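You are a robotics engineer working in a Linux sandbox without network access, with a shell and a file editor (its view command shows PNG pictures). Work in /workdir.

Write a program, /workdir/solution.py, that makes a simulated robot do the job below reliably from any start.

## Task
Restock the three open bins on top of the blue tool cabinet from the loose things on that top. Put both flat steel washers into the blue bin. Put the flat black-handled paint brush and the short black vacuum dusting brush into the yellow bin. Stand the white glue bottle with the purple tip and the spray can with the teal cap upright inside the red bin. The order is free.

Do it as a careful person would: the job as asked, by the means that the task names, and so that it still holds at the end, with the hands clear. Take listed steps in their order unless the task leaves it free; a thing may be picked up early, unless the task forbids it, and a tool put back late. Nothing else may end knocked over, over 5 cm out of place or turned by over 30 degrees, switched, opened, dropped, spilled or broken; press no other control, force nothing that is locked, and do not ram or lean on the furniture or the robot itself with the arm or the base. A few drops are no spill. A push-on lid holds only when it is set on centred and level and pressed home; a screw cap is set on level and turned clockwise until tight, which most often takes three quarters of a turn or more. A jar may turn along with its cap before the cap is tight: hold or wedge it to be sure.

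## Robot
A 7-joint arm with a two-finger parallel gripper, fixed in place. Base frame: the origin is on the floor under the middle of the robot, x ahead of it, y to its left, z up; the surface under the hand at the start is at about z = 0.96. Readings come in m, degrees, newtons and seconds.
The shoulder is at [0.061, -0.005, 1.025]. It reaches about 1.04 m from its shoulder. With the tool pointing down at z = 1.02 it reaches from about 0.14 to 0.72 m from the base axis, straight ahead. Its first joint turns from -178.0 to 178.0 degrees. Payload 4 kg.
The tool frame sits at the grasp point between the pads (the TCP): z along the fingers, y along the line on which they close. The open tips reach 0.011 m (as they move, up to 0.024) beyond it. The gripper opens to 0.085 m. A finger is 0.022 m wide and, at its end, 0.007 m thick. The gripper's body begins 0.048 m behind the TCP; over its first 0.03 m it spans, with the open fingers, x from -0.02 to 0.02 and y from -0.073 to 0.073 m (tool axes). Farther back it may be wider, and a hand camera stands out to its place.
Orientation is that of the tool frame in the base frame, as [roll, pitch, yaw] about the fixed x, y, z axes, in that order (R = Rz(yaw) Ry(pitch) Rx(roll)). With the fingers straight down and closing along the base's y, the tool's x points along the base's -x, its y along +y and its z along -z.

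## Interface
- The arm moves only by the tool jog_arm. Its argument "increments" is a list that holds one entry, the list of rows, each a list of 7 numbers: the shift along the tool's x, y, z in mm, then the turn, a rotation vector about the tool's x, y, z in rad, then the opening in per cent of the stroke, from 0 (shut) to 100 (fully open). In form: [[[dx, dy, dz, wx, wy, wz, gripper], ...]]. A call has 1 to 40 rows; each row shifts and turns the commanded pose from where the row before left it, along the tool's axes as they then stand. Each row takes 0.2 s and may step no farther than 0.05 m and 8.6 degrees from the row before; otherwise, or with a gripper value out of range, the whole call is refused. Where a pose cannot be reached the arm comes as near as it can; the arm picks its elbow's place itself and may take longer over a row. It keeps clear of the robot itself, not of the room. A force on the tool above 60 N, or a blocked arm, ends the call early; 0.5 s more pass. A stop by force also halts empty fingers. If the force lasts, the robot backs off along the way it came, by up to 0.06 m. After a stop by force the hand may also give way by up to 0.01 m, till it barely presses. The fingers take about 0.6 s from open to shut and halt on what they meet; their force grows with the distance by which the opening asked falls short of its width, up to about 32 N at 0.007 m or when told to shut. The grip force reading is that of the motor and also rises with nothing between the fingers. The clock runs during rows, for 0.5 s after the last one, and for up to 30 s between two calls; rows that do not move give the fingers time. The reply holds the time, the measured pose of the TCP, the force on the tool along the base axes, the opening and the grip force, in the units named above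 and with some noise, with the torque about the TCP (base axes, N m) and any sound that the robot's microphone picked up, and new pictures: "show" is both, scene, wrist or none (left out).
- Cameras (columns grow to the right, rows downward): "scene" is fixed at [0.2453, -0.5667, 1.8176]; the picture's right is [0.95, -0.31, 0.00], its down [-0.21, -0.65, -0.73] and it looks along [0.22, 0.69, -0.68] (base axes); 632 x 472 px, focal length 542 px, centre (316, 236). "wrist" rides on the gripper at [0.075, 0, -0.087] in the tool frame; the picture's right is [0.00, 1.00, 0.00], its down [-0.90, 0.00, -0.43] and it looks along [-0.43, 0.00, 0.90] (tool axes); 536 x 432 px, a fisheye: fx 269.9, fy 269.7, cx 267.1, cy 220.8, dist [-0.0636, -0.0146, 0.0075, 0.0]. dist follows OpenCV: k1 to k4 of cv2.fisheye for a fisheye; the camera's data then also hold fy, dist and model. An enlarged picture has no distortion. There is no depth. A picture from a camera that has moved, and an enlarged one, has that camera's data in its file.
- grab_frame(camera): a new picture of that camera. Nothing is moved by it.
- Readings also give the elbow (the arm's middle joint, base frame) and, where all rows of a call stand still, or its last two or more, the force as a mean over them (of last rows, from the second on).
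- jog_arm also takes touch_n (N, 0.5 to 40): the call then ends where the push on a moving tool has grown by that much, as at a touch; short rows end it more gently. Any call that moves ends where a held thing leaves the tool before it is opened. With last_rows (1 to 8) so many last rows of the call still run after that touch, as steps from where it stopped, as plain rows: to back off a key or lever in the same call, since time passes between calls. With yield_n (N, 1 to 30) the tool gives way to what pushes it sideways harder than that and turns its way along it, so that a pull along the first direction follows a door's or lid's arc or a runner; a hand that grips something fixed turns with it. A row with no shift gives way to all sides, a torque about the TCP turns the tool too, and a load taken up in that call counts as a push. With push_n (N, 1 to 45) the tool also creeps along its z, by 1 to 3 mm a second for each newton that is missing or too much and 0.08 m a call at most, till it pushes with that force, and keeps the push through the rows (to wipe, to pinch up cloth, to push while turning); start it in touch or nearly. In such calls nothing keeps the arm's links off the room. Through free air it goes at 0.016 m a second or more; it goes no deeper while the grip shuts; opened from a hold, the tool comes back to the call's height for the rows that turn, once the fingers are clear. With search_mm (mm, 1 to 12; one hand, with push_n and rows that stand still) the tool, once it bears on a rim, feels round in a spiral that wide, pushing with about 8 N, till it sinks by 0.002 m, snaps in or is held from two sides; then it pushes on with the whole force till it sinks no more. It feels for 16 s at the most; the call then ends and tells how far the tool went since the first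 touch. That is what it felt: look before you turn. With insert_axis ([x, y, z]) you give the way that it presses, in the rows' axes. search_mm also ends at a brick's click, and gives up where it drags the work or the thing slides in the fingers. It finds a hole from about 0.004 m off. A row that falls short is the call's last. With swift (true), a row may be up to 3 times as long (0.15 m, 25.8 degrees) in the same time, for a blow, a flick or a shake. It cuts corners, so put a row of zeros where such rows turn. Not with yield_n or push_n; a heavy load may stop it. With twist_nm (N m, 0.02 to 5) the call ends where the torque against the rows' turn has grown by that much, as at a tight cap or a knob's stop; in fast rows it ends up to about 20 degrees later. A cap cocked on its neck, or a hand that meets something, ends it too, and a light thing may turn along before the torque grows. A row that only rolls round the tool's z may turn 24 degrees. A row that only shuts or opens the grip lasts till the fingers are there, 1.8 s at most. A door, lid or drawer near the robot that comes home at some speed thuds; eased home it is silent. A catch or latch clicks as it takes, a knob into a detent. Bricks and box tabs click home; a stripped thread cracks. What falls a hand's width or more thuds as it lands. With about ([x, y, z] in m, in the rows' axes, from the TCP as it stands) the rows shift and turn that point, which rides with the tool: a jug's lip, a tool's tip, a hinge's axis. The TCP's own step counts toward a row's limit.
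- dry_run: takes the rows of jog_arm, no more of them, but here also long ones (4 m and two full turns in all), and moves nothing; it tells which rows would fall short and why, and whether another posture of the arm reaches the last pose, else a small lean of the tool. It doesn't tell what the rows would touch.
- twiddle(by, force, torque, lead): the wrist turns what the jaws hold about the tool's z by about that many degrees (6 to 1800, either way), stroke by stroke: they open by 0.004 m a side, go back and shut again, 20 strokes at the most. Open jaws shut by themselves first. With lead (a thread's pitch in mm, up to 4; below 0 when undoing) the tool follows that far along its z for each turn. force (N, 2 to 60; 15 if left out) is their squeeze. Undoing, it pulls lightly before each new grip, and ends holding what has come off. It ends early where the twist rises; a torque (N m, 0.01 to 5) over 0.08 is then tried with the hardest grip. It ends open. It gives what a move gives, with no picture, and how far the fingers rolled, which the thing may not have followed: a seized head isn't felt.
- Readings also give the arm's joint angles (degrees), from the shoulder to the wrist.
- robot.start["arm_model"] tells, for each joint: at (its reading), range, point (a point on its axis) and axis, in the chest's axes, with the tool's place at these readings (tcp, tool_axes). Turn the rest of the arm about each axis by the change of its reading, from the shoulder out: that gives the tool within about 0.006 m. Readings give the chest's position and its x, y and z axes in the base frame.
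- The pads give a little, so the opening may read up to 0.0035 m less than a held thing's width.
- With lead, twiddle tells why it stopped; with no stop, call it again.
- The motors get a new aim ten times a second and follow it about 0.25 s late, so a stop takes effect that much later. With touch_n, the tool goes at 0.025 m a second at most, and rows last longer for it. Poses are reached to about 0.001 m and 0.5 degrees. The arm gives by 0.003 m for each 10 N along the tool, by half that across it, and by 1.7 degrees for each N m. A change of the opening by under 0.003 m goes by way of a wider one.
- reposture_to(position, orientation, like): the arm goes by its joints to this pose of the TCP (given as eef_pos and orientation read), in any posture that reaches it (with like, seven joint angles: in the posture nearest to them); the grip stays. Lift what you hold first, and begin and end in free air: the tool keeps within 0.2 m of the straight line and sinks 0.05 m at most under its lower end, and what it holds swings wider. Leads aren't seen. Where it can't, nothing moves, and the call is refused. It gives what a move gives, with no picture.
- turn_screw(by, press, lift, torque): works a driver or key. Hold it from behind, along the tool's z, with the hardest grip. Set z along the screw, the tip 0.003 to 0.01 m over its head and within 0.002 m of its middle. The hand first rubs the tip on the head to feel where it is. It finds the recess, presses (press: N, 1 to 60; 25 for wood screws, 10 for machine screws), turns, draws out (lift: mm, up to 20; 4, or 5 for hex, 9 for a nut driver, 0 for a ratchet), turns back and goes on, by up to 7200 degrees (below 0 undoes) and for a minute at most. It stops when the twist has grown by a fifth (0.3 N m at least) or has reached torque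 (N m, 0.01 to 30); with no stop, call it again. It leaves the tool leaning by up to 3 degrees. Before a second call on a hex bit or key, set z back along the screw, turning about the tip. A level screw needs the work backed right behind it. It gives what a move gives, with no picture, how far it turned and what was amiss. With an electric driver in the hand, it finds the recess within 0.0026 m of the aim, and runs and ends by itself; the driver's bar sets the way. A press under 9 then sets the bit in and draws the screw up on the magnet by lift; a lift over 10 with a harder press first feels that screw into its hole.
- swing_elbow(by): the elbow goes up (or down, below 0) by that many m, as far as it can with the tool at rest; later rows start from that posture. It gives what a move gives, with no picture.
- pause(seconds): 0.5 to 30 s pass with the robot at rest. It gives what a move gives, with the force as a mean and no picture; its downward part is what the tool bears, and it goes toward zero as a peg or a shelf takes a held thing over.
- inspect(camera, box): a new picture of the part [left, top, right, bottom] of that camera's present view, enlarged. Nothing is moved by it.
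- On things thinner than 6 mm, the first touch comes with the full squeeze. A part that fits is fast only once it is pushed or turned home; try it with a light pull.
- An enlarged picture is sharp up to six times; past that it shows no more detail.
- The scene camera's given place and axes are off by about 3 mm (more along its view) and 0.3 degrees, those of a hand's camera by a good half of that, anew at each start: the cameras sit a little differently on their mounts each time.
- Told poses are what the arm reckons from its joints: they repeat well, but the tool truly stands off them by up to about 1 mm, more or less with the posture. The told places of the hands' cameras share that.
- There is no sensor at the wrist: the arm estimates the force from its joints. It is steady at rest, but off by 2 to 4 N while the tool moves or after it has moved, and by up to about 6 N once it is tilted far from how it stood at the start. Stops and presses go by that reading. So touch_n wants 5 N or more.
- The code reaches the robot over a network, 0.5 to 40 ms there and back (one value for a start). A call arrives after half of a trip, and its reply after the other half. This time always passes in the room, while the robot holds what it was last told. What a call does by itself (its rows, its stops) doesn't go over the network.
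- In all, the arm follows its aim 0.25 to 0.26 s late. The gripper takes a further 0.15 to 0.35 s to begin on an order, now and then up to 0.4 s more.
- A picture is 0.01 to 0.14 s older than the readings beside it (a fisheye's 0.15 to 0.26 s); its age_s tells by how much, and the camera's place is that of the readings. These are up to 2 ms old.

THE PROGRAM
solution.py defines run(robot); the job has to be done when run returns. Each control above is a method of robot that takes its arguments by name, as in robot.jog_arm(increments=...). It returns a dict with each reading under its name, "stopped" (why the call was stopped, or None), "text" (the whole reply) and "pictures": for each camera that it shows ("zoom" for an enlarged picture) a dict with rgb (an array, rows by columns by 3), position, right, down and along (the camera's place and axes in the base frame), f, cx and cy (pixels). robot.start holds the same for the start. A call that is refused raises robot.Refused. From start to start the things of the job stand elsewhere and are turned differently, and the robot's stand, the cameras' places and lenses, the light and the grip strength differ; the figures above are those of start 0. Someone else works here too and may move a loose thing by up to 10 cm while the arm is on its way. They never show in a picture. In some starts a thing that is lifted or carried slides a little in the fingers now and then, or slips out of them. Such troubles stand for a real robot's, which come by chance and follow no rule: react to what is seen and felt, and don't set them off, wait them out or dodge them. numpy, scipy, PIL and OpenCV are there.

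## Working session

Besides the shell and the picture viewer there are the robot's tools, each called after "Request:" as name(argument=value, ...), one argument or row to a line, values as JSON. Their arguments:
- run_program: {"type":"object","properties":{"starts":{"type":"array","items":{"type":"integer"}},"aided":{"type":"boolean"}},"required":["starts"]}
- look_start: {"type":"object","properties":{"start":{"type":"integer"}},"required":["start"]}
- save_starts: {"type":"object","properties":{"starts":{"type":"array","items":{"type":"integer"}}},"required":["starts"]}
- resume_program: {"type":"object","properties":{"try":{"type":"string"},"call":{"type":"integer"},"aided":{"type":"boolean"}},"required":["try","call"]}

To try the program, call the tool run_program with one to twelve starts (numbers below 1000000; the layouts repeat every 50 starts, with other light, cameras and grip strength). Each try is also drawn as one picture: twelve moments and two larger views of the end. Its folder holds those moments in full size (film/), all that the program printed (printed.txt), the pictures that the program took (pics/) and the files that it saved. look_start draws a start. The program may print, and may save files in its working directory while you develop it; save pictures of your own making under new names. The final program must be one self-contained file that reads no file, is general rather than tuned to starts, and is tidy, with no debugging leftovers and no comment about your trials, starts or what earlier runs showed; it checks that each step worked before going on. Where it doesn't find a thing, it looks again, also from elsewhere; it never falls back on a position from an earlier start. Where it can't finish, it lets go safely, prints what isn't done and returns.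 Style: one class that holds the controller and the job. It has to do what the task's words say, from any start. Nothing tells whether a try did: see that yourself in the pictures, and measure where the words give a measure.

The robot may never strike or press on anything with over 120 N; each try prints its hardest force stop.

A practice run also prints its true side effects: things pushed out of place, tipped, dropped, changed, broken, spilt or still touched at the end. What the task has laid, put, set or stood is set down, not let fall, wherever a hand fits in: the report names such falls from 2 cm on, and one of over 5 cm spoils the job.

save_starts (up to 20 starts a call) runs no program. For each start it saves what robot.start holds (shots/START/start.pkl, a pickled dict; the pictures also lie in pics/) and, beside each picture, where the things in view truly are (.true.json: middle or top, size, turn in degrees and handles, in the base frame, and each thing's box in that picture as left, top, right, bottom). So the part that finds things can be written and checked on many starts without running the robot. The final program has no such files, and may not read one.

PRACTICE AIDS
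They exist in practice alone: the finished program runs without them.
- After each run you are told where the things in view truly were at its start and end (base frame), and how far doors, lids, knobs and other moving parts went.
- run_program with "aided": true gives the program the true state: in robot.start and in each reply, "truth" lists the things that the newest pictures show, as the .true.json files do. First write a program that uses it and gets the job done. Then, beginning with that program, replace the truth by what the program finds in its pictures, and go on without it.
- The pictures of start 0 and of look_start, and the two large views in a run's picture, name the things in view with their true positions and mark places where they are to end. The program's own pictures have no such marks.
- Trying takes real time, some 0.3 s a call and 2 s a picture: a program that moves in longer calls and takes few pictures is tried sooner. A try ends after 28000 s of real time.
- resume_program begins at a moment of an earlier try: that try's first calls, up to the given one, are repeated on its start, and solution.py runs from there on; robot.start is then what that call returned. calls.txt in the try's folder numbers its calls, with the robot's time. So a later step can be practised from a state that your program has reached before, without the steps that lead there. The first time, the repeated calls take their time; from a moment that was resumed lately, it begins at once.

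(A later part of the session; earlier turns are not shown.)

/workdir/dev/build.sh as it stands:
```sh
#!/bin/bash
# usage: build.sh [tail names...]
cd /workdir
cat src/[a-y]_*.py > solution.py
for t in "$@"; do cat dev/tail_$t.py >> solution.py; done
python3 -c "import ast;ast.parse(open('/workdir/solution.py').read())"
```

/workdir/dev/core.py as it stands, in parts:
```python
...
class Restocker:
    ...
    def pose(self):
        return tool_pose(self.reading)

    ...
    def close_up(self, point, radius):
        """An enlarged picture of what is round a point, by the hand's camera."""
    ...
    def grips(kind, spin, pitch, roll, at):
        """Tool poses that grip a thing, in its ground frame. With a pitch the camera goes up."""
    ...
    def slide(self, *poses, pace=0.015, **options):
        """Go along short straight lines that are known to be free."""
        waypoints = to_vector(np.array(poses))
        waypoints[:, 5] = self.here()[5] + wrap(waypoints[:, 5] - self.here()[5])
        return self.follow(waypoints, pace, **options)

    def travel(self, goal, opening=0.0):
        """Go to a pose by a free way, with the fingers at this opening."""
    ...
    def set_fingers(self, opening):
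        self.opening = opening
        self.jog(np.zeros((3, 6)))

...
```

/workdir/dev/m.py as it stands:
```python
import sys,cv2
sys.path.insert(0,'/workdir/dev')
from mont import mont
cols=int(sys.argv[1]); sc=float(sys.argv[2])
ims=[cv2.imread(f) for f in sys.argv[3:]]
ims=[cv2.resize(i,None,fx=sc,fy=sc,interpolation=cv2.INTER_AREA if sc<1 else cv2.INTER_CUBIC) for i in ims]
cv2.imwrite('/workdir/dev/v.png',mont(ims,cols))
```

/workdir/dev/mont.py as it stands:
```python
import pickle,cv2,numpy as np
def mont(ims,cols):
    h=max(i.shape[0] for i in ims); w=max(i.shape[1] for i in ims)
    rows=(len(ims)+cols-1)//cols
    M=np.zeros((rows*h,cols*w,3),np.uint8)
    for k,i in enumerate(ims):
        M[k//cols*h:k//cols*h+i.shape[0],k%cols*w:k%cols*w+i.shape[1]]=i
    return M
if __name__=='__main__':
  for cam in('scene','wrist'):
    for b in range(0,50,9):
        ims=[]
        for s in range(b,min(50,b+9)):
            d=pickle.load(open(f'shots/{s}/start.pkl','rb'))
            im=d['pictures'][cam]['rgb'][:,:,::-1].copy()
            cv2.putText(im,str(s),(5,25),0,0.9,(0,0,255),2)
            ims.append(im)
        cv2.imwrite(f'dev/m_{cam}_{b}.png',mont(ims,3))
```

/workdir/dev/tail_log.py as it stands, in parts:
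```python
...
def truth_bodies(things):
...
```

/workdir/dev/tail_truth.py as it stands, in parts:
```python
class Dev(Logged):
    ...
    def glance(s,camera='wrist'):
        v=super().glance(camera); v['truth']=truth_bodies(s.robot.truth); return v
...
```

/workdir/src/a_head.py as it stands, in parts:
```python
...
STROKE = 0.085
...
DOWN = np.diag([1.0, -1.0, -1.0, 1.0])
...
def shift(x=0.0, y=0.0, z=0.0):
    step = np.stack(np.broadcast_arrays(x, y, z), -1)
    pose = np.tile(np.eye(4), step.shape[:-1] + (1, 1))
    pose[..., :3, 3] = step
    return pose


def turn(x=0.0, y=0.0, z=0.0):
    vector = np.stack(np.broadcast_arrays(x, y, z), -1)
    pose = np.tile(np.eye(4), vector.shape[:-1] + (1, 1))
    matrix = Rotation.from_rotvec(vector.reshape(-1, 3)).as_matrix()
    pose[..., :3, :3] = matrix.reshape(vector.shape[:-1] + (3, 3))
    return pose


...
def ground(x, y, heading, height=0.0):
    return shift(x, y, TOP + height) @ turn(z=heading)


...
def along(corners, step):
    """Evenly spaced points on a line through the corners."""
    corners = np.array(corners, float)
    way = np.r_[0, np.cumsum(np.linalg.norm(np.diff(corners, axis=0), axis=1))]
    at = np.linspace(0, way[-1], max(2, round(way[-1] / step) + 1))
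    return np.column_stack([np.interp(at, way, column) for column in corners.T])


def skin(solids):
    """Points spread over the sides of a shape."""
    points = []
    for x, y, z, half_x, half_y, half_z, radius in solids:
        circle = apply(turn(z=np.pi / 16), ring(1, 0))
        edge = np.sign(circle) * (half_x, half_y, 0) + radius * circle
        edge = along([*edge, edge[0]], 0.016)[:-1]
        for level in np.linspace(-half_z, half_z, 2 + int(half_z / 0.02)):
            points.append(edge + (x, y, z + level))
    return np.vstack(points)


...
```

```bash
cd /workdir && cat runs/008_start0/notes.txt | grep -v "grab_frame\|inspect" | cut -c1-230
```

```text
    [1] way [0.0, 0.0, 0.0, 0.0, 0.0, 0.0, 0.0, 0.0] 0.0
#1 jog_arm 31  t 6.8 [0.4803, 0.0002, 1.3004] [180.0, -25.0, 0.3] F [-0.6, -0.5, 1.7] w 0.0851 0.1 q [-2, 1, -2, 64, 0, 90, 0]  
    [1] way [0.0, 0.0, 0.0, 0.0, 0.0, 0.0, 0.0, 0.0] 0.0
#4 jog_arm 7  t 9.0 [0.4355, -0.173, 1.2191] [179.9, -25.5, -24.8] F [-0.6, -0.5, 0.9] w 0.0851 0.0 q [-14, -4, 10, 84, 1, 74, -1]  
    [1] way [0.0, 0.0, 0.0, 0.0, 0.0, 0.0, 0.0, 0.0] 0.0
#7 jog_arm 5  t 10.6 [0.4348, -0.0694, 1.2197] [-179.7, -25.3, -10.9] F [-1.2, -0.8, 0.8] w 0.0851 0.1 q [-7, -8, 3, 88, 0, 75, -1]  
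    [1] way [0.0, 0.0, 0.0, 0.0, 0.0, 0.0, 0.0, 0.0] 0.0
#10 jog_arm 5  t 12.2 [0.4349, 0.0315, 1.2188] [-179.9, -24.9, 5.1] F [0.5, -1.2, 2.3] w 0.0851 0.0 q [-1, -8, -4, 88, -2, 76, 2]  
    [1] way [0.0, 0.0, 0.0, 0.0, 0.0, 0.0, 0.0, 0.0] 0.0
#13 jog_arm 5  t 13.8 [0.4381, 0.1342, 1.2191] [179.7, -25.4, 19.8] F [-0.5, -0.5, 1.0] w 0.0851 0.1 q [6, -5, -12, 85, -2, 75, 2]  
    [1] way [0.0, 0.0, 0.0, 0.0, 0.0, 0.0, 0.0, 0.0] 0.0
#16 jog_arm 5  t 15.4 [0.4411, 0.2384, 1.2193] [-179.9, -25.1, 31.9] F [0.5, -1.5, 3.1] w 0.0851 0.2 q [13, 2, -20, 78, 1, 75, 0]  
    [1] way [0.0, 0.0, 0.0, 0.0, 0.0, 0.0, 0.0, 0.0] 0.0
#22 jog_arm 10  t 18.1 [0.3886, -0.0756, 1.2191] [179.8, -25.2, -12.8] F [1.9, 0.5, 2.0] w 0.0851 0.0 q [-6, -14, 4, 92, 2, 77, -2]  
    [1] again spray can 0.0
    [4] plan spray can [1.617, 0.338, 0.0, 0.0, 0.048, 0.008, -0.127, -0.068, 0.187, 0.003, -0.022, 0.005, 0.187] 0.13
    [4] way [0.0, 0.0, 0.0, 0.0, 0.0, 0.0, 0.0, 0.0] 0.0
#26 jog_arm 4  t 21.8 [0.3976, -0.0788, 1.1681] [-179.8, -19.5, -7.7] F [-1.2, -0.5, 0.3] w 0.0851 0.1 q [-6, -10, 8, 96, -1, 74, 6]  
    [4] again spray can 0.0
#30 jog_arm 15 {'touch_n': 7} t 25.4 [0.4172, -0.0819, 1.1109] [-179.8, -19.5, -7.2] F [-1.4, 0.0, 2.0] w 0.0851 0.1 q [-6, -7, 9, 104, -2, 63, 8]  
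#31 jog_arm 3  t 26.9 [0.4172, -0.0817, 1.1114] [-180.0, -19.4, -7.1] F [-0.6, 0.4, 2.2] w 0.0661 31.5 q [-6, -7, 8, 104, -2, 64, 8]  
#32 jog_arm 6  t 28.6 [0.4164, -0.0819, 1.1418] [179.9, -19.2, -7.2] F [-0.3, 0.4, -1.2] w 0.0661 31.8 q [-6, -7, 8, 99, -1, 69, 7]  
    [4] placing [0.048, 0.009, -0.126, -0.104, 0.187, 0.004, -0.022, 0.004, 0.162] 0.016
    [5] way [-0.037, -0.056, 0.189, 0.041, -0.15, 0.024, 0.052, 0.006] 0.0
#33 jog_arm 25  t 35.5 [0.6245, -0.1441, 1.2599] [179.9, -19.5, -7.4] F [0.3, -0.7, -2.7] w 0.0661 32.0 q [-11, 30, 15, 29, -13, 102, 11]  
#35 jog_arm 27 {'touch_n': 7} t 41.4 [0.6448, -0.147, 1.1395] [-179.9, -19.0, -7.0] F [-0.9, -0.3, -1.2] w 0.0661 32.2 q [-8, 27, 14, 58, -11, 78, 14]  
#36 jog_arm 16 {'touch_n': 5} t 45.1 [0.6456, -0.1471, 1.1154] [-179.9, -19.3, -7.3] F [-1.0, -0.2, 2.6] w 0.0661 31.8 q [-8, 27, 14, 63, -11, 73, 14]  
#37 jog_arm 3  t 46.8 [0.6457, -0.1468, 1.1137] [-179.9, -19.3, -7.3] F [-0.4, -0.7, 1.7] w 0.0828 0.0 q [-8, 27, 14, 63, -11, 72, 14]  
#38 jog_arm 13  t 50.0 [0.6239, -0.1432, 1.2599] [180.0, -19.5, -7.3] F [-0.6, 0.0, 1.0] w 0.0828 0.0 q [-11, 30, 14, 29, -12, 102, 11]  
    [5] way [0.0, 0.0, 0.0, 0.0, 0.0, 0.0, 0.0, 0.0] 0.0
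#41 jog_arm 10  t 52.6 [0.4212, 0.0637, 1.2198] [179.8, -25.4, 10.1] F [0.0, 0.2, 1.7] w 0.0828 0.1 q [9, -10, -1, 89, 0, 76, 0]  
    [5] again glue bottle 0.0
    [8] plan glue bottle [1.305, 0.193, 0.0, 0.0, -0.055, 0.011, -0.039, 0.25, 0.125, 0.0, -0.002, 0.001, 0.141] 0.04
    [8] way [0.0, 0.0, 0.0, 0.0, 0.0, 0.0, 0.0, 0.0] 0.0
#45 jog_arm 6  t 57.1 [0.4391, 0.0694, 1.17] [-179.8, -10.9, -2.5] F [-1.9, -0.2, 0.6] w 0.0596 0.0 q [9, 2, -3, 82, 3, 85, -15]  
    [8] again glue bottle 0.0
#49 jog_arm 16 {'touch_n': 7} t 60.9 [0.4498, 0.0695, 1.1126] [-179.9, -11.0, -2.1] F [0.6, 0.6, 2.7] w 0.0596 0.2 q [9, 4, -3, 92, 3, 74, -15]  
#50 jog_arm 3  t 62.6 [0.4497, 0.0695, 1.1127] [-179.9, -11.0, -2.1] F [0.4, 0.6, 2.3] w 0.0295 31.4 q [9, 4, -3, 92, 3, 74, -15]  
#51 jog_arm 6  t 64.3 [0.4501, 0.0691, 1.1418] [-179.9, -11.0, -2.1] F [-0.4, -0.2, -2.4] w 0.0295 31.8 q [9, 3, -3, 86, 3, 79, -14]  
    [9] placing [-0.055, 0.016, -0.039, 0.249, 0.256, 0.0, -0.001, -0.0, 0.128] 0.0
    [10] way [0.029, -0.049, 0.119, -0.001, -0.008, 0.011, 0.0, 0.005] 0.0
#52 jog_arm 17  t 69.8 [0.5434, -0.1304, 1.2611] [179.7, -11.3, -2.4] F [-1.1, 0.7, -1.1] w 0.0295 32.1 q [-14, 23, 6, 38, -6, 108, 15]  
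#54 jog_arm 27 {'touch_n': 7} t 75.8 [0.5466, -0.1308, 1.1421] [179.9, -10.8, -2.0] F [-0.5, 0.3, -2.9] w 0.0295 32.1 q [-13, 18, 6, 68, -5, 84, 16]  
#55 jog_arm 17 {'touch_n': 5} t 80.0 [0.5461, -0.1311, 1.1166] [-179.8, -11.0, -2.3] F [-0.5, -0.5, -1.0] w 0.0295 31.8 q [-13, 18, 5, 73, -5, 79, 17] stopped in row 17: the force on the tool changed by as much as was asked; the c
#56 jog_arm 3  t 81.5 [0.5461, -0.1311, 1.1166] [-179.8, -11.1, -2.3] F [-0.7, -0.3, 0.7] w 0.0517 0.0 q [-13, 18, 5, 73, -5, 79, 17]  
#57 jog_arm 13  t 84.7 [0.5445, -0.1303, 1.2607] [-179.9, -11.2, -2.3] F [-0.4, -1.1, 2.2] w 0.0517 0.1 q [-14, 24, 6, 37, -6, 109, 15]  
    [10] way [0.0, 0.0, 0.0, 0.0, 0.0, 0.0, 0.0, 0.0] 0.0
#60 jog_arm 9  t 87.0 [0.501, 0.1405, 1.2188] [179.9, -25.4, 17.4] F [-0.9, -0.1, 1.3] w 0.0851 0.0 q [10, 3, -8, 77, 1, 74, -1]  
    [10] again paint brush 0.0
    [13] plan paint brush [0.065, 0.315, 0.0, -0.024, -0.033, 0.0, 0.0, 0.001, 0.0, 0.0, -0.004, -0.003, 0.066] 2.15
    [13] way [0.0, 0.0, 0.0, 0.0, 0.0, 0.0, 0.0, 0.0] 0.0
#64 jog_arm 7  t 91.9 [0.4895, 0.1499, 1.0439] [179.9, -17.9, 0.3] F [0.4, 1.1, 1.1] w 0.0396 0.0 q [16, 10, -9, 99, 11, 55, -30]  
    [13] again paint brush 0.0
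#68 jog_arm 15 {'touch_n': 7} t 95.5 [0.5086, 0.1502, 0.991] [179.9, -17.9, 0.3] F [-0.2, 0.2, 0.5] w 0.0396 0.1 q [16, 15, -8, 103, 13, 46, -31]  
#69 jog_arm 10 {'touch_n': 5} t 98.0 [0.5087, 0.1502, 0.9847] [-180.0, -18.0, -0.2] F [-0.3, -0.3, 2.4] w 0.0396 0.0 q [16, 15, -8, 104, 13, 45, -32]  
#70 jog_arm 3  t 100.0 [0.5084, 0.1507, 0.9863] [-180.0, -18.2, -0.2] F [-0.5, 0.2, 6.1] w 0.018 31.7 q [16, 15, -8, 104, 13, 45, -32]  
#71 jog_arm 6  t 101.7 [0.5087, 0.1487, 1.0137] [-180.0, -18.1, -0.2] F [-0.6, 0.5, 2.3] w 0.018 32.2 q [16, 13, -9, 100, 12, 50, -30]  
    [14] placing [-0.029, 0.0, 0.0, 0.0, 0.0, 0.0, -0.0, 0.001, 0.023] 1.669
    [15] way [0.009, -0.009, 0.143, 0.011, -0.023, -0.033, 0.006, -0.024] 0.0
#72 jog_arm 17  t 107.3 [0.6226, 0.2512, 1.1351] [-179.4, -19.4, 0.1] F [-0.2, 0.4, 1.7] w 0.018 32.5 q [24, 30, -8, 53, 14, 80, -31]  
#74 jog_arm 26 {'touch_n': 7} t 113.0 [0.6229, 0.2498, 1.0167] [179.9, -18.0, 0.3] F [0.3, 1.2, 1.9] w 0.018 31.6 q [24, 32, -7, 71, 14, 62, -34]  
#75 jog_arm 17 {'touch_n': 5} t 117.0 [0.6235, 0.2496, 0.9902] [-180.0, -18.2, -0.3] F [-0.5, -0.9, 3.7] w 0.018 31.9 q [24, 33, -7, 74, 15, 58, -36]  
#76 jog_arm 3  t 118.7 [0.6235, 0.2496, 0.9897] [-180.0, -18.3, -0.3] F [-0.5, -1.1, 4.0] w 0.0252 0.5 q [24, 33, -7, 74, 15, 58, -36]  
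#77 jog_arm 13  t 121.8 [0.6236, 0.2501, 1.134] [-179.6, -18.9, -0.4] F [-0.5, -0.6, 0.5] w 0.0248 0.1 q [25, 31, -7, 52, 13, 81, -31]  
    [15] way [0.0, 0.0, 0.0, 0.0, 0.0, 0.0, 0.0, 0.0] 0.0
#80 jog_arm 8  t 124.0 [0.4321, 0.2484, 1.2182] [179.8, -25.4, 34.2] F [-0.7, -0.9, 1.5] w 0.0848 0.1 q [18, 1, -16, 79, 0, 74, 0]  
    [15] again dusting brush 0.0
    [17] plan dusting brush [1.377, 0.022, -0.045, -0.01, -0.035, -0.021, -1.521, 0.015, 0.003, 0.009, -0.055, -0.001, 0.214] 1.14
    [17] way [0.0, 0.0, 0.0, 0.0, 0.0, 0.0, 0.0, 0.0] 0.0
#84 jog_arm 9  t 128.8 [0.4467, 0.2702, 1.0499] [177.5, -1.1, -0.1] F [-0.3, -0.2, 1.7] w 0.052 0.0 q [28, 24, -13, 76, 8, 81, -42]  
    [17] again dusting brush 0.0
#88 jog_arm 16 {'touch_n': 7} t 132.6 [0.4478, 0.2669, 0.9896] [177.5, -1.1, -0.1] F [0.4, 0.1, 1.5] w 0.052 0.0 q [27, 26, -14, 84, 9, 71, -43]  
#89 jog_arm 3  t 134.3 [0.4478, 0.267, 0.9898] [177.5, -1.1, -0.1] F [0.4, -0.1, 1.5] w 0.0281 31.8 q [27, 26, -14, 84, 9, 71, -43]  
#90 jog_arm 6  t 136.0 [0.4477, 0.2673, 1.0192] [177.5, -1.4, 0.2] F [-1.5, -1.3, 0.5] w 0.0281 31.8 q [27, 25, -14, 81, 9, 76, -42]  
    [18] placing [-0.039, -0.021, -1.514, -0.027, 0.015, 0.009, -0.033, 0.0, 0.211] 1.014
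    [18] way [0.0, 0.0, 0.111, 0.0, 0.0, 0.0, 0.0, 0.0] 0.0
#91 jog_arm 26  t 142.1 [0.5863, 0.2293, 1.1468] [-172.4, 3.5, -86.0] F [-0.7, 1.4, -0.1] w 0.0281 32.0 q [25, 32, 5, 45, -4, 95, -108]  
#93 jog_arm 27 {'touch_n': 7} t 144.9 [0.5982, 0.2289, 1.106] [-176.9, 1.8, -86.8] F [-0.1, 0.6, 0.4] w 0.0281 31.8 q [24, 38, 5, 42, -4, 97, -108] stopped in row 11: the force on the tool changed by as much as was asked; the comm
#94 jog_arm 5  t 146.4 [0.5859, 0.2291, 1.1473] [-172.9, 3.3, -86.3] F [0.0, 0.0, 0.5] w 0.0281 31.7 q [25, 32, 5, 44, -4, 96, -108]  
    [18] placing [-0.034, -0.021, -1.506, -0.025, 0.023, 0.009, -0.009, 0.0, 0.176] 0.944
    [18] way [0.0, 0.0, 0.0, 0.0, 0.0, 0.0, 0.0, 0.0] 0.0
#95 jog_arm 4  t 148.4 [0.6143, 0.2285, 1.1464] [-173.8, 3.2, -85.9] F [-0.2, -0.4, 2.5] w 0.0281 31.5 q [23, 39, 5, 32, -5, 102, -107]  
#97 jog_arm 27 {'touch_n': 7} t 154.3 [0.6249, 0.2292, 1.0265] [176.0, 0.4, -86.2] F [-0.6, 1.1, 0.1] w 0.0281 31.5 q [23, 49, 5, 35, -5, 100, -106]  
#98 jog_arm 16 {'touch_n': 5} t 157.3 [0.6247, 0.2295, 1.0097] [176.1, 0.0, -86.3] F [-0.9, 0.3, 1.5] w 0.0281 31.7 q [23, 48, 5, 39, -5, 96, -106] stopped in row 12: the force on the tool changed by as much as was asked; the comm
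#99 jog_arm 3  t 158.9 [0.6247, 0.2295, 1.0097] [176.1, 0.0, -86.3] F [-0.9, 0.1, 0.6] w 0.0376 0.0 q [23, 48, 5, 39, -5, 96, -106]  
#100 jog_arm 13  t 162.0 [0.6155, 0.2292, 1.1467] [-174.2, 2.9, -86.0] F [-1.1, 0.4, -0.5] w 0.0376 0.0 q [23, 40, 6, 30, -5, 104, -107]  
    [19] way [0.0, 0.0, 0.0, 0.0, 0.0, 0.0, 0.0, 0.0] 0.0
#103 jog_arm 14  t 165.4 [0.3319, -0.0773, 1.218] [-179.8, -25.0, -16.1] F [0.1, 0.1, 1.9] w 0.0851 0.0 q [14, -23, 14, 96, 12, 82, -15]  
    [19] again washer 0.0
    [21] plan washer [0.36, 0.088, 0.0, 0.0, -0.015, -0.008, -0.649, 0.062, -0.046, 0.001, -0.001, -0.009, 0.148] 0.79
    [21] way [0.0, 0.0, 0.0, 0.0, 0.0, 0.0, 0.0, 0.0] 0.0
#107 jog_arm 7  t 169.9 [0.3581, -0.0867, 1.045] [179.9, -5.1, -0.1] F [-1.8, 1.0, 0.9] w 0.0383 0.1 q [18, -4, 34, 110, 1, 68, 16]  
    [21] again washer 0.0
#111 jog_arm 15 {'touch_n': 7} t 173.5 [0.3619, -0.0861, 0.9892] [179.9, -5.1, -0.6] F [-2.2, -0.7, 2.0] w 0.0383 0.1 q [16, 0, 34, 118, -2, 57, 19]  
#112 jog_arm 10 {'touch_n': 5} t 176.0 [0.3626, -0.0859, 0.9835] [-179.7, -5.2, -0.2] F [-2.6, 1.2, 4.1] w 0.0383 0.1 q [16, 1, 35, 118, -3, 56, 20]  
#113 jog_arm 3  t 177.7 [0.3628, -0.0865, 0.9844] [-179.8, -5.2, -0.2] F [-2.2, -1.5, 6.6] w 0.0 25.5 q [16, 1, 35, 118, -3, 56, 20]  
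#114 jog_arm 3  t 179.6 [0.3625, -0.0863, 0.9844] [-179.7, -5.1, -0.2] F [-0.5, -0.5, 1.2] w 0.038 0.0 q [16, 1, 35, 118, -3, 56, 20]  
#115 jog_arm 7  t 181.5 [0.3569, -0.0853, 1.0423] [179.7, -5.0, -0.6] F [-0.2, 0.9, 0.1] w 0.038 0.0 q [17, -4, 32, 111, 1, 68, 15]  
    [21] TROUBLE the grip on the washer failed
    [21] way [0.0, 0.0, 0.0, 0.0, 0.0, 0.0, 0.0, 0.0] 0.0
#116 jog_arm 10  t 184.1 [0.3816, 0.1664, 1.2206] [-179.5, -25.2, 27.5] F [-2.9, -1.7, 0.6] w 0.0851 0.0 q [32, -11, 4, 89, 0, 76, 0]  
    [21] again washer 0.0
    [23] plan washer [0.734, 0.037, 0.0, 0.0, 0.003, 0.001, 0.6, 0.027, -0.015, 0.0, -0.004, -0.004, 0.115] 0.22
    [23] way [0.0, 0.0, 0.0, 0.0, 0.0, 0.0, 0.0, 0.0] 0.0
#120 jog_arm 7  t 188.2 [0.4078, 0.1796, 1.0436] [179.7, -2.0, 11.9] F [-2.8, 0.3, 0.8] w 0.038 0.1 q [30, 11, 3, 95, 0, 72, -15]  
    [24] again washer 0.0
#124 jog_arm 15 {'touch_n': 7} t 191.8 [0.4089, 0.1812, 0.9902] [-179.8, -2.3, 11.9] F [-1.0, -0.1, 2.3] w 0.038 0.0 q [32, 13, 6, 102, -1, 62, -14]  
#125 jog_arm 11 {'touch_n': 5} t 194.3 [0.4093, 0.1812, 0.9832] [179.9, -2.0, 12.3] F [-1.6, 0.4, 3.0] w 0.038 0.0 q [33, 14, 6, 103, -1, 62, -14] stopped in row 10: the force on the tool changed by as much as was asked; the comma
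#126 jog_arm 3  t 196.0 [0.4096, 0.1808, 0.9865] [179.8, -2.1, 12.3] F [-1.0, -2.4, 8.5] w 0.0 22.2 q [32, 14, 6, 102, -1, 62, -14]  
#127 jog_arm 3  t 198.2 [0.4094, 0.1806, 0.9867] [179.8, -2.0, 12.3] F [-0.9, -1.1, 1.3] w 0.038 0.2 q [32, 14, 6, 102, -1, 62, -14]  
#128 jog_arm 6  t 199.9 [0.4075, 0.1815, 1.0401] [179.9, -2.2, 12.3] F [0.8, -0.6, 0.4] w 0.038 0.1 q [33, 11, 6, 96, 0, 72, -15]  
    [24] TROUBLE the grip on the washer failed
```

View /workdir/runs/008_start0/film.png

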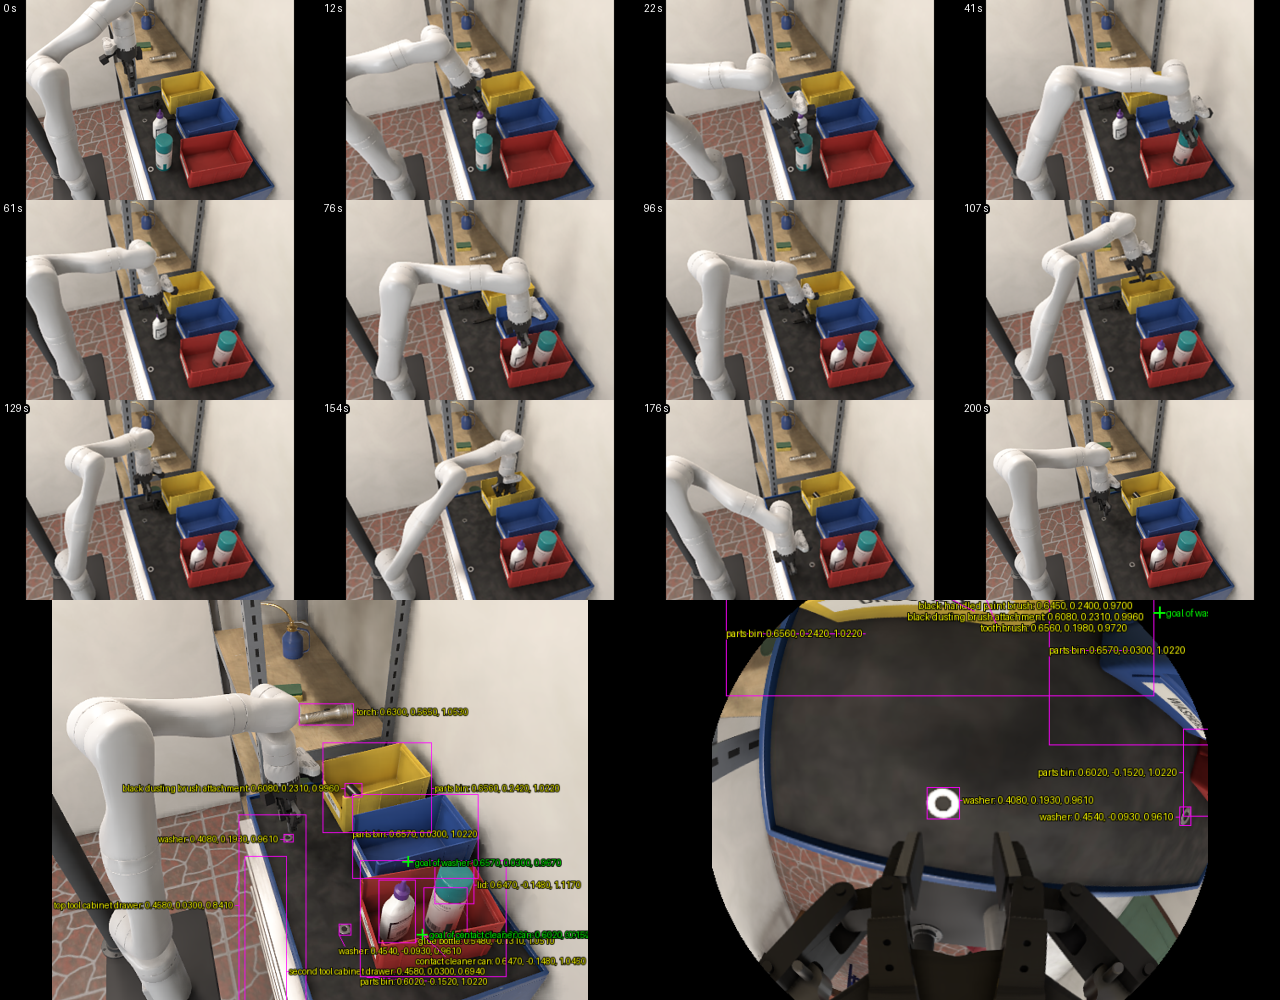

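```bash
cd /workdir && cat > dev/tr.py <<'EOF'
import sys,pickle,numpy as np
st,L=pickle.load(open(f'/workdir/runs/{sys.argv[1]}/log.pkl','rb'))
last={}
for i,(n,k,r) in enumerate([('start',{},st)]+L):
    for t in r.get('truth') or []:
        c=np.array(t.get('centre',t.get('top'))); 
        if 'drawer' in t['name'] or t['name']=='lid': continue
        S=last.setdefault(t['name'],[])
        same=[o for o in S if np.linalg.norm(o[0][:2]-c[:2])<0.0016 and abs((o[1]-t['yaw']+180)%360-180)<2]
        if not same:
            if S and not (t['name']=='parts bin' and len(S)<3 or t['name']=='washer' and len(S)<2) or '-a' in sys.argv: print(f'#{i}',t['name'],c,t['yaw'],t.get('tilt'))
            S.append((c,t['yaw']))
EOF
python3 dev/tr.py 008_start0; ls runs/008_start0/pics | tr '\n' ' '; python3 -c "
import pickle
st,L=pickle.load(open('/workdir/runs/008_start0/log.pkl','rb'))
for i in (93,98,113,125): print(L[i-1][2]['text']); print()
"
```

```text
#33 contact cleaner can [ 0.626 -0.145  1.189] 169.0 0
#35 contact cleaner can [ 0.646 -0.147  1.069] 170.0 0
#52 glue bottle [ 0.546 -0.131  1.196] -167.0 1
#54 glue bottle [ 0.549 -0.131  1.077] -167.0 0
#72 black-handled paint brush [0.646 0.251 1.115] -90.0 1
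#75 black-handled paint brush [0.646 0.249 0.97 ] -90.0 0
#91 black dusting brush attachment [0.574 0.219 1.133] -178.0 95
#93 parts bin [0.657 0.248 1.022] -89.0 0
#93 black dusting brush attachment [0.585 0.221 1.096] -166.0 78
#93 toothbrush [0.655 0.206 0.972] 1.0 0
#94 black dusting brush attachment [0.573 0.221 1.136] -167.0 80
#95 black dusting brush attachment [0.602 0.22  1.136] -166.0 80
#97 black-handled paint brush [0.645 0.241 0.97 ] -87.0 0
#97 parts bin [0.656 0.242 1.022] -87.0 0
#97 black dusting brush attachment [0.611 0.22  1.019] -166.0 77
#97 toothbrush [0.656 0.2   0.972] 3.0 0
#99 black dusting brush attachment [0.608 0.231 0.996] -166.0 101
#99 toothbrush [0.656 0.198 0.972] 3.0 10
#112 washer [ 0.454 -0.093  0.961] -111.0 0
#126 washer [0.409 0.188 0.961] -113.0 0
#127 washer [0.408 0.193 0.961] -114.0 0
000_scene.json 000_scene.png 000_wrist.json 000_wrist.png 003_wrist.json 003_wrist.png 004_scene.json 004_scene.png 006_wrist.json 006_wrist.png 007_zoom.json 007_zoom.png 009_wrist.json 009_wrist.png 010_zoom.json 010_zoom.png 013_wrist.json 013_wrist.png 014_zoom.json 014_zoom.png 016_wrist.json 016_wrist.png 017_zoom.json 017_zoom.png 019_wrist.json 019_wrist.png 020_zoom.json 020_zoom.png 021_scene.json 021_scene.png 022_wrist.json 022_wrist.png 023_zoom.json 023_zoom.png 025_wrist.json 025_wrist.png 026_wrist.json 026_wrist.png 027_zoom.json 027_zoom.png 030_wrist.json 030_wrist.png 031_wrist.json 031_wrist.png 032_zoom.json 032_zoom.png 039_wrist.json 039_wrist.png 046_wrist.json 046_wrist.png 047_zoom.json 047_zoom.png 050_wrist.json 050_wrist.png 051_wrist.json 051_wrist.png 052_zoom.json 052_zoom.png 054_wrist.json 054_wrist.png 055_wrist.json 055_wrist.png 056_zoom.json 056_zoom.png 063_wrist.json 063_wrist.png 070_wrist.json 070_wrist.png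 071_zoom.json 071_zoom.png 074_wrist.json 074_wrist.png 075_wrist.json 075_wrist.png 076_zoom.json 076_zoom.png 078_wrist.json 078_wrist.png 079_wrist.json 079_wrist.png 080_zoom.json 080_zoom.png 089_wrist.json 089_wrist.png 096_wrist.json 096_wrist.png 097_zoom.json 097_zoom.png 099_wrist.json 099_wrist.png 100_wrist.json 100_wrist.png 101_zoom.json 101_zoom.png 104_wrist.json 104_wrist.png 105_wrist.json 105_wrist.png 106_zoom.json 106_zoom.png 112_wrist.json 112_wrist.png 117_wrist.json 117_wrist.png 123_wrist.json 123_wrist.png 124_zoom.json 124_zoom.png 127_wrist.json 127_wrist.png 128_wrist.json 128_wrist.png 129_zoom.json 129_zoom.png 131_wrist.json 131_wrist.png 132_wrist.json 132_wrist.png 133_zoom.json 133_zoom.png 141_wrist.json 141_wrist.png 142_wrist.json 142_wrist.png 143_zoom.json 143_zoom.png 146_wrist.json 146_wrist.png 147_wrist.json 147_wrist.png 148_zoom.json 148_zoom.png clock: 144.9
eef_pos: [0.5982, 0.2289, 1.106]
orientation: [-176.9, 1.8, -86.8]
force: [-0.1, 0.6, 0.4]
wrist_torque: [-0.11, -0.14, -0.04]
gripper_width: 0.0281
finger_force: 31.8
joint angles: [24.4, 37.5, 5.0, 42.1, -3.8, 97.0, -108.0]
elbow: [0.2959, 0.1009, 1.358]
joints allow a turn about the tool's z of: [70.0, -300.0]
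chest position: [0.0001, -0.0, 1.0247]
chest axes: [[1.0, 0.0, 0.0], [0.0, 1.0, 0.0], [0.0, 0.0, 1.0]]
stopped in row 11: the force on the tool changed by as much as was asked; the commanded pose now lies on the row's line, as far along as the tool got

clock: 157.3
eef_pos: [0.6247, 0.2295, 1.0097]
orientation: [176.1, 0.0, -86.3]
force: [-0.9, 0.3, 1.5]
wrist_torque: [-0.18, -0.18, -0.07]
gripper_width: 0.0281
finger_force: 31.7
joint angles: [23.1, 48.5, 5.3, 38.9, -5.1, 96.5, -106.1]
elbow: [0.3521, 0.1181, 1.303]
joints allow a turn about the tool's z of: [80.0, -300.0]
chest position: [0.0001, -0.0, 1.0247]
chest axes: [[1.0, 0.0, 0.0], [0.0, 1.0, 0.0], [0.0, 0.0, 1.0]]
stopped in row 12: the force on the tool changed by as much as was asked; the commanded pose now lies on the row's line, as far along as the tool got

clock: 177.7
eef_pos: [0.3628, -0.0865, 0.9844]
orientation: [-179.8, -5.2, -0.2]
force: [-2.2, -1.5, 6.6]
mean force: [-2.29, -0.8, 6.02]
wrist_torque: [0.04, -0.28, 0.02]
gripper_width: 0.0
finger_force: 25.5
joint angles: [15.6, 1.2, 34.6, 118.1, -3.0, 56.2, 20.3]
elbow: [0.0729, -0.0031, 1.445]
joints allow a turn about the tool's z of: [190.0, -150.0]
chest position: [-0.0, -0.0, 1.0247]
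chest axes: [[1.0, 0.0, 0.0001], [0.0, 1.0, 0.0], [-0.0001, 0.0, 1.0]]

clock: 194.3
eef_pos: [0.4093, 0.1812, 0.9832]
orientation: [179.9, -2.0, 12.3]
force: [-1.6, 0.4, 3.0]
wrist_torque: [-0.3, -0.07, -0.12]
gripper_width: 0.038
finger_force: 0.0
joint angles: [32.6, 13.9, 6.0, 102.7, -0.9, 61.5, -14.1]
elbow: [0.1491, 0.05, 1.4333]
joints allow a turn about the tool's z of: [170.0, -200.0]
chest position: [0.0001, -0.0, 1.0247]
chest axes: [[1.0, 0.0, 0.0], [0.0, 1.0, 0.0], [0.0, 0.0, 1.0]]
stopped in row 10: the force on the tool changed by as much as was asked; the commanded pose now lies on the row's line, as far along as the tool got
```

```bash
cd /workdir && python3 - <<'EOF'
import re
p='src/a_head.py'; s=open(p).read()
old=s[s.index("        edge = along([*edge, edge[0]], 0.016)[:-1]"):s.index("    return np.vstack(points)\n")]
new='''        edge = along([*edge, edge[0]], 0.012)[:-1] + (x, y, z)
        spiral = np.tile(edge, (int(np.ceil(half_z / 0.03 - 0.25)), 1))
        spiral[:, 2] += np.linspace(-half_z, half_z, len(spiral))
        points += [edge - (0, 0, half_z), spiral, edge + (0, 0, half_z)]
'''
s=s.replace(old,new); open(p,'w').write(s)
EOF
cat > dev/tail_wash.py <<'EOF'
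class Dev(Logged):
    def W(s):
        return min([b for b in truth_bodies(s.robot.truth) if b.kind=='washer'],key=lambda b:np.linalg.norm(b.base[:2,3]-s.p))
    def run(s):
        s.travel(ground(0.48, 0, 0, 0.34) @ turn(y=-0.44) @ DOWN, STROKE); s.glance('scene'); s.p=np.array([0.409,0.181])
        s.travel(ground(*s.p, 0, 0.25) @ DOWN, 0.038)
        for pitch,mode,target in [(0,'one',0.021),(0,'one',0.019),(0,'one',0.017),(0,'ramp',0.021),(0,'ramp',0.017),(0,'two',0.0),(0,'one',0),(0.1,'one',0.021),(0.1,'one',0.018),(0.25,'one',0.021),(0.25,'one',0.018),(0.45,'one',0.021),(0.45,'one',0.018)]:
            w=s.W(); s.p=w.base[:2,3]
            goal=ground(*s.p,0.2)@s.grips('washer',0,pitch,0,0)
            s.slide(shift(z=0.04)@goal,shift(z=0.005)@goal)
            s.slide(shift(z=-0.003)@goal,pace=0.001,touch_n=5); z0=s.pose[2,3]-goal[2,3]; f0=s.reading['force'][2]
            if mode=='ramp':
                s.opening=target
                s.reading=s.robot.jog_arm(increments=[[[0]*6+[float(100*o/STROKE)] for o in [*np.linspace(0.038,target,6)[1:],target,target]]])
            elif mode=='two': s.set_fingers(0.022); s.set_fingers(target)
            else: s.set_fingers(target)
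            a=(s.reading['gripper_width'],s.reading['finger_force'],s.reading['force'][2],round(1000*(s.pose[2,3]-goal[2,3]),1))
            s.slide(shift(z=0.015)@goal,pace=0.008); s.slide(shift(-0.05,0,0.015)@goal,shift(0.0,0,0.015)@goal,pace=0.025); s.close_up(s.pose[:3,3]-(0,0,0.02),0.03)
            t=min([t for t in s.robot.truth if t['name']=='washer'],key=lambda t:np.linalg.norm(t['centre'][:2]-s.p))
            print(pitch,mode,target,'touch',round(1000*z0,1),f0,'closed',a,'lifted',s.reading['gripper_width'],s.reading['finger_force'],(1000*(np.array(t['centre'])-w.base[:3,3])).round(),t['tilt'])
            s.slide(shift(z=0.001)@goal,pace=0.005); s.set_fingers(0.038); s.slide(shift(z=0.04)@goal); s.glance()
EOF
dev/build.sh log wash
```

```text
(no output)
```

Request:
run_program(
  starts=[0],
  aided=true,
)

```text
start 0: the program ran to its end; ended at 193 s after 134 calls; force stops 0; side effects: none; picture: runs/009_start0/film.png
truly, at the start (base frame, m): washer middle [0.362, -0.086, 0.961], turned -111.0 degrees; parts bin middle [0.657, 0.03, 1.022], turned -90.0 degrees; washer middle [0.409, 0.181, 0.961], turned -120.0 degrees; black-handled paint brush middle [0.531, 0.15, 0.966], turned -90.0 degrees; parts bin middle [0.657, 0.25, 1.022], turned -90.0 degrees; black dusting brush attachment middle [0.458, 0.252, 0.979], turned -87.0 degrees; glue bottle middle [0.452, 0.069, 1.047], turned -167.0 degrees; parts bin top [0.602, -0.152, 0.964], turned -96.0 degrees; contact cleaner can middle [0.419, -0.082, 1.041], turned 170.0 degrees; lid middle [0.419, -0.082, 1.113], turned 170.0 degrees; toothbrush middle [0.655, 0.208, 0.972], turned 0.0 degrees
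truly, at the end (base frame, m): washer middle [0.362, -0.086, 0.961], turned -111.0 degrees; parts bin middle [0.657, 0.03, 1.022], turned -90.0 degrees; washer middle [0.402, 0.181, 0.961], turned -123.0 degrees; black-handled paint brush middle [0.531, 0.15, 0.966], turned -90.0 degrees; parts bin middle [0.657, 0.25, 1.022], turned -90.0 degrees; black dusting brush attachment middle [0.458, 0.252, 0.979], turned -87.0 degrees; glue bottle middle [0.452, 0.069, 1.047], turned -167.0 degrees; parts bin top [0.602, -0.152, 0.964], turned -96.0 degrees; contact cleaner can middle [0.419, -0.082, 1.041], turned 170.0 degrees; top tool cabinet drawer middle [0.458, 0.03, 0.841], slid to 0.0 (shut 0.0, open 0.375); toothbrush middle [0.655, 0.208, 0.972], turned 0.0 degrees; lid middle [0.419, -0.082, 1.113], turned 170.0 degrees; second tool cabinet drawer middle [0.458, 0.03, 0.694], slid to 0.0 (shut 0.0, open 0.375); parts bin middle [0.602, -0.152, 1.022], turned -96.0 degrees
truly, parts that move: top tool cabinet drawer slides from 0 (shut) to 375 (open) mm: 0 at the start, 0 to 0 on the way, 0 at the end; second tool cabinet drawer slides from 0 (shut) to 375 (open) mm: 0 at the start, 0 to 0 on the way, 0 at the end
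0 one 0.021 touch -1.5 2.5 closed (0.0236, 7.2, 4.1, np.float64(-0.1)) lifted 0.0232 7.1 [ 0. -1. 16.] 1
0 one 0.019 touch -1.3 2.1 closed (0.0232, 15.3, 4.4, np.float64(-0.2)) lifted 0.0232 15.6 [ 0.  0. 16.] 0
0 one 0.017 touch -1.4 2.5 closed (0.0232, 25.2, 4.3, np.float64(-0.2)) lifted 0.0232 24.6 [ 0.  0. 16.] 0
0 ramp 0.021 touch -1.4 3.4 closed (0.0232, 10.6, 8.9, np.float64(0.0)) lifted 0.0232 10.7 [ 0. -1. 16.] 0
0 ramp 0.017 touch -1.4 3.8 closed (0.0232, 23.6, 7.4, np.float64(0.1)) lifted 0.0232 24.2 [-1.  0. 16.] 0
0 two 0.0 touch -1.3 2.9 closed (0.0232, 29.7, 4.7, np.float64(0.0)) lifted 0.0232 29.7 [ 0. -1. 16.] 0
0 one 0 touch -1.2 0.6 closed (0.0232, 31.9, 3.7, np.float64(-0.1)) lifted 0.0232 31.7 [ 0. -1. 15.] 0
0.1 one 0.021 touch -1.3 1.1 closed (0.0232, 9.7, 2.6, np.float64(0.1)) lifted 0.0232 8.9 [ 0.  0. 16.] 0
0.1 one 0.018 touch -1.3 5.0 closed (0.0232, 18.2, 9.9, np.float64(-0.1)) lifted 0.0232 17.8 [ 0. -1. 16.] 1
0.25 one 0.021 touch -1.4 4.8 closed (0.0232, 6.9, 7.4, np.float64(-0.2)) lifted 0.0232 6.7 [-1. -1. 15.] 0
0.25 one 0.018 touch -1.5 2.3 closed (0.0232, 18.5, 3.6, np.float64(-0.1)) lifted 0.0232 18.6 [ 0.  0. 16.] 0
0.45 one 0.021 touch -1.3 3.9 closed (0.0232, 6.8, 7.2, np.float64(-0.2)) lifted 0.0232 6.6 [ 0.  0. 16.] 1
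0.45 one 0.018 touch -1.2 3.5 closed (0.0232, 18.5, 5.6, np.float64(-0.1)) lifted 0.0232 18.6 [-1.  0. 16.] 0
```

```bash
cd /workdir && grep "touch_n" runs/009_start0/notes.txt | cut -c1-200 | head -5; cat > dev/tail_wash.py <<'EOF'
class Dev(Logged):
    def W(s):
        return min([b for b in truth_bodies(s.robot.truth) if b.kind=='washer'],key=lambda b:np.linalg.norm(b.base[:2,3]-s.p))
    def run(s):
        s.travel(ground(0.48, 0, 0, 0.34) @ turn(y=-0.44) @ DOWN, STROKE); s.glance('scene'); s.p=np.array([0.409,0.181])
        s.travel(ground(*s.p, 0, 0.25) @ DOWN, 0.038)
        V=[(0,0,dz,0,0,t) for dz in (-1.5,-0.5,0.3,1) for t in (0.02,0)]+[(0.04,0,-0.5,0,0,0),(0.04,0,-0.5,0,0,0.02)]+[(0,r,-3,0,0,t) for r in (0.03,0.06) for t in (0.02,0)]+[(0,0,-3,dx,dy,0.019) for dx,dy in ((6,0),(0,5))]+[(p,0,-3,dx,0,0.019) for p in (0.25,0.5,0.8) for dx in (-3,0,3)]
        for pitch,roll,dz,dx,dy,target in V:
            w=s.W(); s.p=w.base[:2,3]
            goal=ground(*s.p,0.2)@shift(dx/1000,dy/1000)@s.grips('washer',0,pitch,roll,0)
            s.slide(shift(z=0.04)@goal,shift(z=0.005)@goal)
            s.slide(shift(z=dz/1000)@goal,pace=0.002); z0=s.pose[2,3]-goal[2,3]; f0=s.reading['force'][2]
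            s.set_fingers(target)
            a=(s.reading['gripper_width'],s.reading['force'][2],round(float(1000*(s.pose[2,3]-goal[2,3])),1))
            s.slide(shift(z=0.015)@goal,pace=0.008); s.slide(shift(-0.05,0,0.015)@goal,shift(0.0,0,0.015)@goal,pace=0.025)
            t=min([t for t in s.robot.truth if t['name']=='washer'],key=lambda t:np.linalg.norm(t['centre'][:2]-s.p))
            print(pitch,roll,dz,dx,dy,target,'at',round(1000*z0,1),f0,'closed',*a,'lifted',s.reading['gripper_width'],(1000*(np.array(t['centre'])-w.base[:3,3])).round(),t['tilt'])
            s.slide(shift(z=0.001)@goal,pace=0.005); s.set_fingers(0.038); s.slide(shift(z=0.04)@goal); s.glance()
EOF
dev/build.sh log wash
```

```text
#5 jog_arm 11 {'touch_n': 5} t 15.6 [0.4086, 0.1813, 0.9824] [-180.0, -0.3, 11.8] F [0.0, -0.1, 2.5] w 0.0389 0.1 q [16, 16, -15, 101, 5, 64, -20] stopped in row 10: the force on the tool changed by a
#15 jog_arm 10 {'touch_n': 5} t 28.9 [0.4086, 0.1819, 0.9826] [-179.8, 0.0, 11.3] F [-1.0, 0.8, 2.1] w 0.038 0.4 q [16, 16, -15, 100, 4, 64, -20] stopped in row 10: the force on the tool changed by as
#25 jog_arm 11 {'touch_n': 5} t 42.8 [0.409, 0.1825, 0.9825] [-180.0, -0.1, 11.4] F [-1.5, -0.9, 2.5] w 0.0376 0.1 q [16, 16, -14, 100, 4, 64, -21] stopped in row 10: the force on the tool changed by 
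#35 jog_arm 10 {'touch_n': 5} t 56.1 [0.408, 0.1816, 0.9825] [179.9, 0.1, 11.5] F [-0.8, -0.5, 3.4] w 0.0383 0.0 q [16, 16, -14, 100, 4, 64, -20]  
#45 jog_arm 10 {'touch_n': 5} t 71.0 [0.4079, 0.1813, 0.9825] [180.0, -0.1, 11.3] F [-1.8, 0.8, 3.8] w 0.038 0.2 q [17, 16, -14, 101, 4, 64, -20]  
```

Request:
run_program(
  starts=[0],
  aided=true,
)

```text
start 0: the program ran to its end; ended at 330 s after 228 calls; force stops 0; side effects: none; picture: runs/010_start0/film.png
truly, at the start (base frame, m): washer middle [0.362, -0.086, 0.961], turned -111.0 degrees; parts bin middle [0.657, 0.03, 1.022], turned -90.0 degrees; washer middle [0.409, 0.181, 0.961], turned -120.0 degrees; black-handled paint brush middle [0.531, 0.15, 0.966], turned -90.0 degrees; parts bin middle [0.657, 0.25, 1.022], turned -90.0 degrees; black dusting brush attachment middle [0.458, 0.252, 0.979], turned -87.0 degrees; glue bottle middle [0.452, 0.069, 1.047], turned -167.0 degrees; parts bin top [0.602, -0.152, 0.964], turned -96.0 degrees; contact cleaner can middle [0.419, -0.082, 1.041], turned 170.0 degrees; lid middle [0.419, -0.082, 1.113], turned 170.0 degrees; toothbrush middle [0.655, 0.208, 0.972], turned 0.0 degrees
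truly, at the end (base frame, m): washer middle [0.362, -0.086, 0.961], turned -111.0 degrees; parts bin middle [0.657, 0.03, 1.022], turned -90.0 degrees; washer middle [0.408, 0.222, 0.961], turned -120.0 degrees; black-handled paint brush middle [0.531, 0.15, 0.966], turned -90.0 degrees; parts bin middle [0.657, 0.25, 1.022], turned -90.0 degrees; black dusting brush attachment middle [0.459, 0.254, 0.979], turned -92.0 degrees; glue bottle middle [0.452, 0.069, 1.047], turned -167.0 degrees; parts bin top [0.602, -0.152, 0.964], turned -96.0 degrees; contact cleaner can middle [0.419, -0.082, 1.041], turned 170.0 degrees; toothbrush middle [0.655, 0.208, 0.972], turned 0.0 degrees; top tool cabinet drawer middle [0.458, 0.03, 0.841], slid to 0.0 (shut 0.0, open 0.375); lid middle [0.419, -0.082, 1.113], turned 170.0 degrees; second tool cabinet drawer middle [0.458, 0.03, 0.694], slid to 0.0 (shut 0.0, open 0.375); torch middle [0.63, 0.565, 1.053], turned -5.0 degrees; parts bin middle [0.602, -0.152, 1.022], turned -96.0 degrees
truly, parts that move: top tool cabinet drawer slides from 0 (shut) to 375 (open) mm: 0 at the start, 0 to 0 on the way, 0 at the end; second tool cabinet drawer slides from 0 (shut) to 375 (open) mm: 0 at the start, 0 to 0 on the way, 0 at the end
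0 0 -1.5 0 0 0.02 at -1.5 0.9 closed 0.0209 8.4 2.3 lifted 0.0196 [0. 2. 1.] 0
0 0 -1.5 0 0 0 at -1.4 2.6 closed 0.0232 5.6 0.4 lifted 0.0 [ 3. -8.  1.] 0
0 0 -0.5 0 0 0.02 at -0.5 0.7 closed 0.0236 3.0 0.0 lifted 0.0236 [ 0.  0. 16.] 0
0 0 -0.5 0 0 0 at -1.3 1.7 closed 0.0236 4.3 0.4 lifted 0.0 [-3. 12.  1.] 0
0 0 0.3 0 0 0.02 at 0.2 -0.8 closed 0.0196 3.3 2.6 lifted 0.0196 [0. 2. 1.] 0
0 0 0.3 0 0 0 at 0.2 0.5 closed 0.0 4.2 2.2 lifted 0.0 [0. 8. 1.] 0
0 0 1 0 0 0.02 at 1.4 0.9 closed 0.02 3.5 2.4 lifted 0.02 [0. 0. 1.] 0
0 0 1 0 0 0 at 1.0 0.8 closed 0.0 2.4 2.4 lifted 0.0 [0. 0. 1.] 0
0.04 0 -0.5 0 0 0 at -0.2 0.4 closed 0.0 5.2 2.1 lifted 0.0 [ 2. -6.  1.] 0
0.04 0 -0.5 0 0 0.02 at -0.4 1.2 closed 0.0203 6.8 2.0 lifted 0.02 [0. 2. 1.] 0
0 0.03 -3 0 0 0.02 at -1.1 4.1 closed 0.0209 10.3 1.2 lifted 0.02 [-1.  1.  1.] 0
0 0.03 -3 0 0 0 at -1.1 5.1 closed 0.0 9.8 1.8 lifted 0.0 [-1.  8.  1.] 0
0 0.06 -3 0 0 0.02 at -1.0 4.1 closed 0.0203 10.3 1.5 lifted 0.02 [-1. -1.  1.] 0
0 0.06 -3 0 0 0 at -1.3 2.8 closed 0.0 10.3 1.1 lifted 0.0 [-3.  9.  1.] 0
0 0 -3 6 0 0.019 at -1.4 5.6 closed 0.0236 7.5 0.0 lifted 0.0236 [-1.  0. 16.] 0
0 0 -3 0 5 0.019 at -1.3 4.0 closed 0.0232 7.4 -0.3 lifted 0.0232 [-2.  4. 16.] 0
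0.25 0 -3 -3 0 0.019 at -1.3 4.3 closed 0.0232 5.2 0.0 lifted 0.0184 [ 1. -6.  1.] 0
0.25 0 -3 0 0 0.019 at -1.4 6.6 closed 0.0236 8.3 -0.2 lifted 0.0236 [-1. -1. 17.] 0
0.25 0 -3 3 0 0.019 at -1.3 4.0 closed 0.0232 7.5 -0.1 lifted 0.0232 [-1. -1. 17.] 1
0.5 0 -3 -3 0 0.019 at -1.1 6.2 closed 0.022 6.8 0.1 lifted 0.0187 [ 2. -2.  1.] 0
0.5 0 -3 0 0 0.019 at -1.3 6.6 closed 0.0232 8.4 0.1 lifted 0.0232 [ 1. -1. 16.] 1
0.5 0 -3 3 0 0.019 at -1.4 4.6 closed 0.0232 7.9 -0.0 lifted 0.0232 [-1. -1. 17.] 1
0.8 0 -3 -3 0 0.019 at -1.0 4.8 closed 0.0196 7.3 -0.1 lifted 0.0187 [3. 1. 1.] 0
0.8 0 -3 0 0 0.019 at -0.9 5.0 closed 0.0232 6.7 -0.1 lifted 0.0232 [ 0.  0. 17.] 1
0.8 0 -3 3 0 0.019 at -1.1 6.3 closed 0.0232 9.0 -0.2 lifted 0.0232 [ 0.  0. 16.] 0
```

```bash
cd /workdir && Z=($(ls runs/009_start0/pics/*zoom.png)); python3 dev/m.py 3 0.8 ${Z[0]} ${Z[6]} ${Z[12]}
```

```text
(no output)
```

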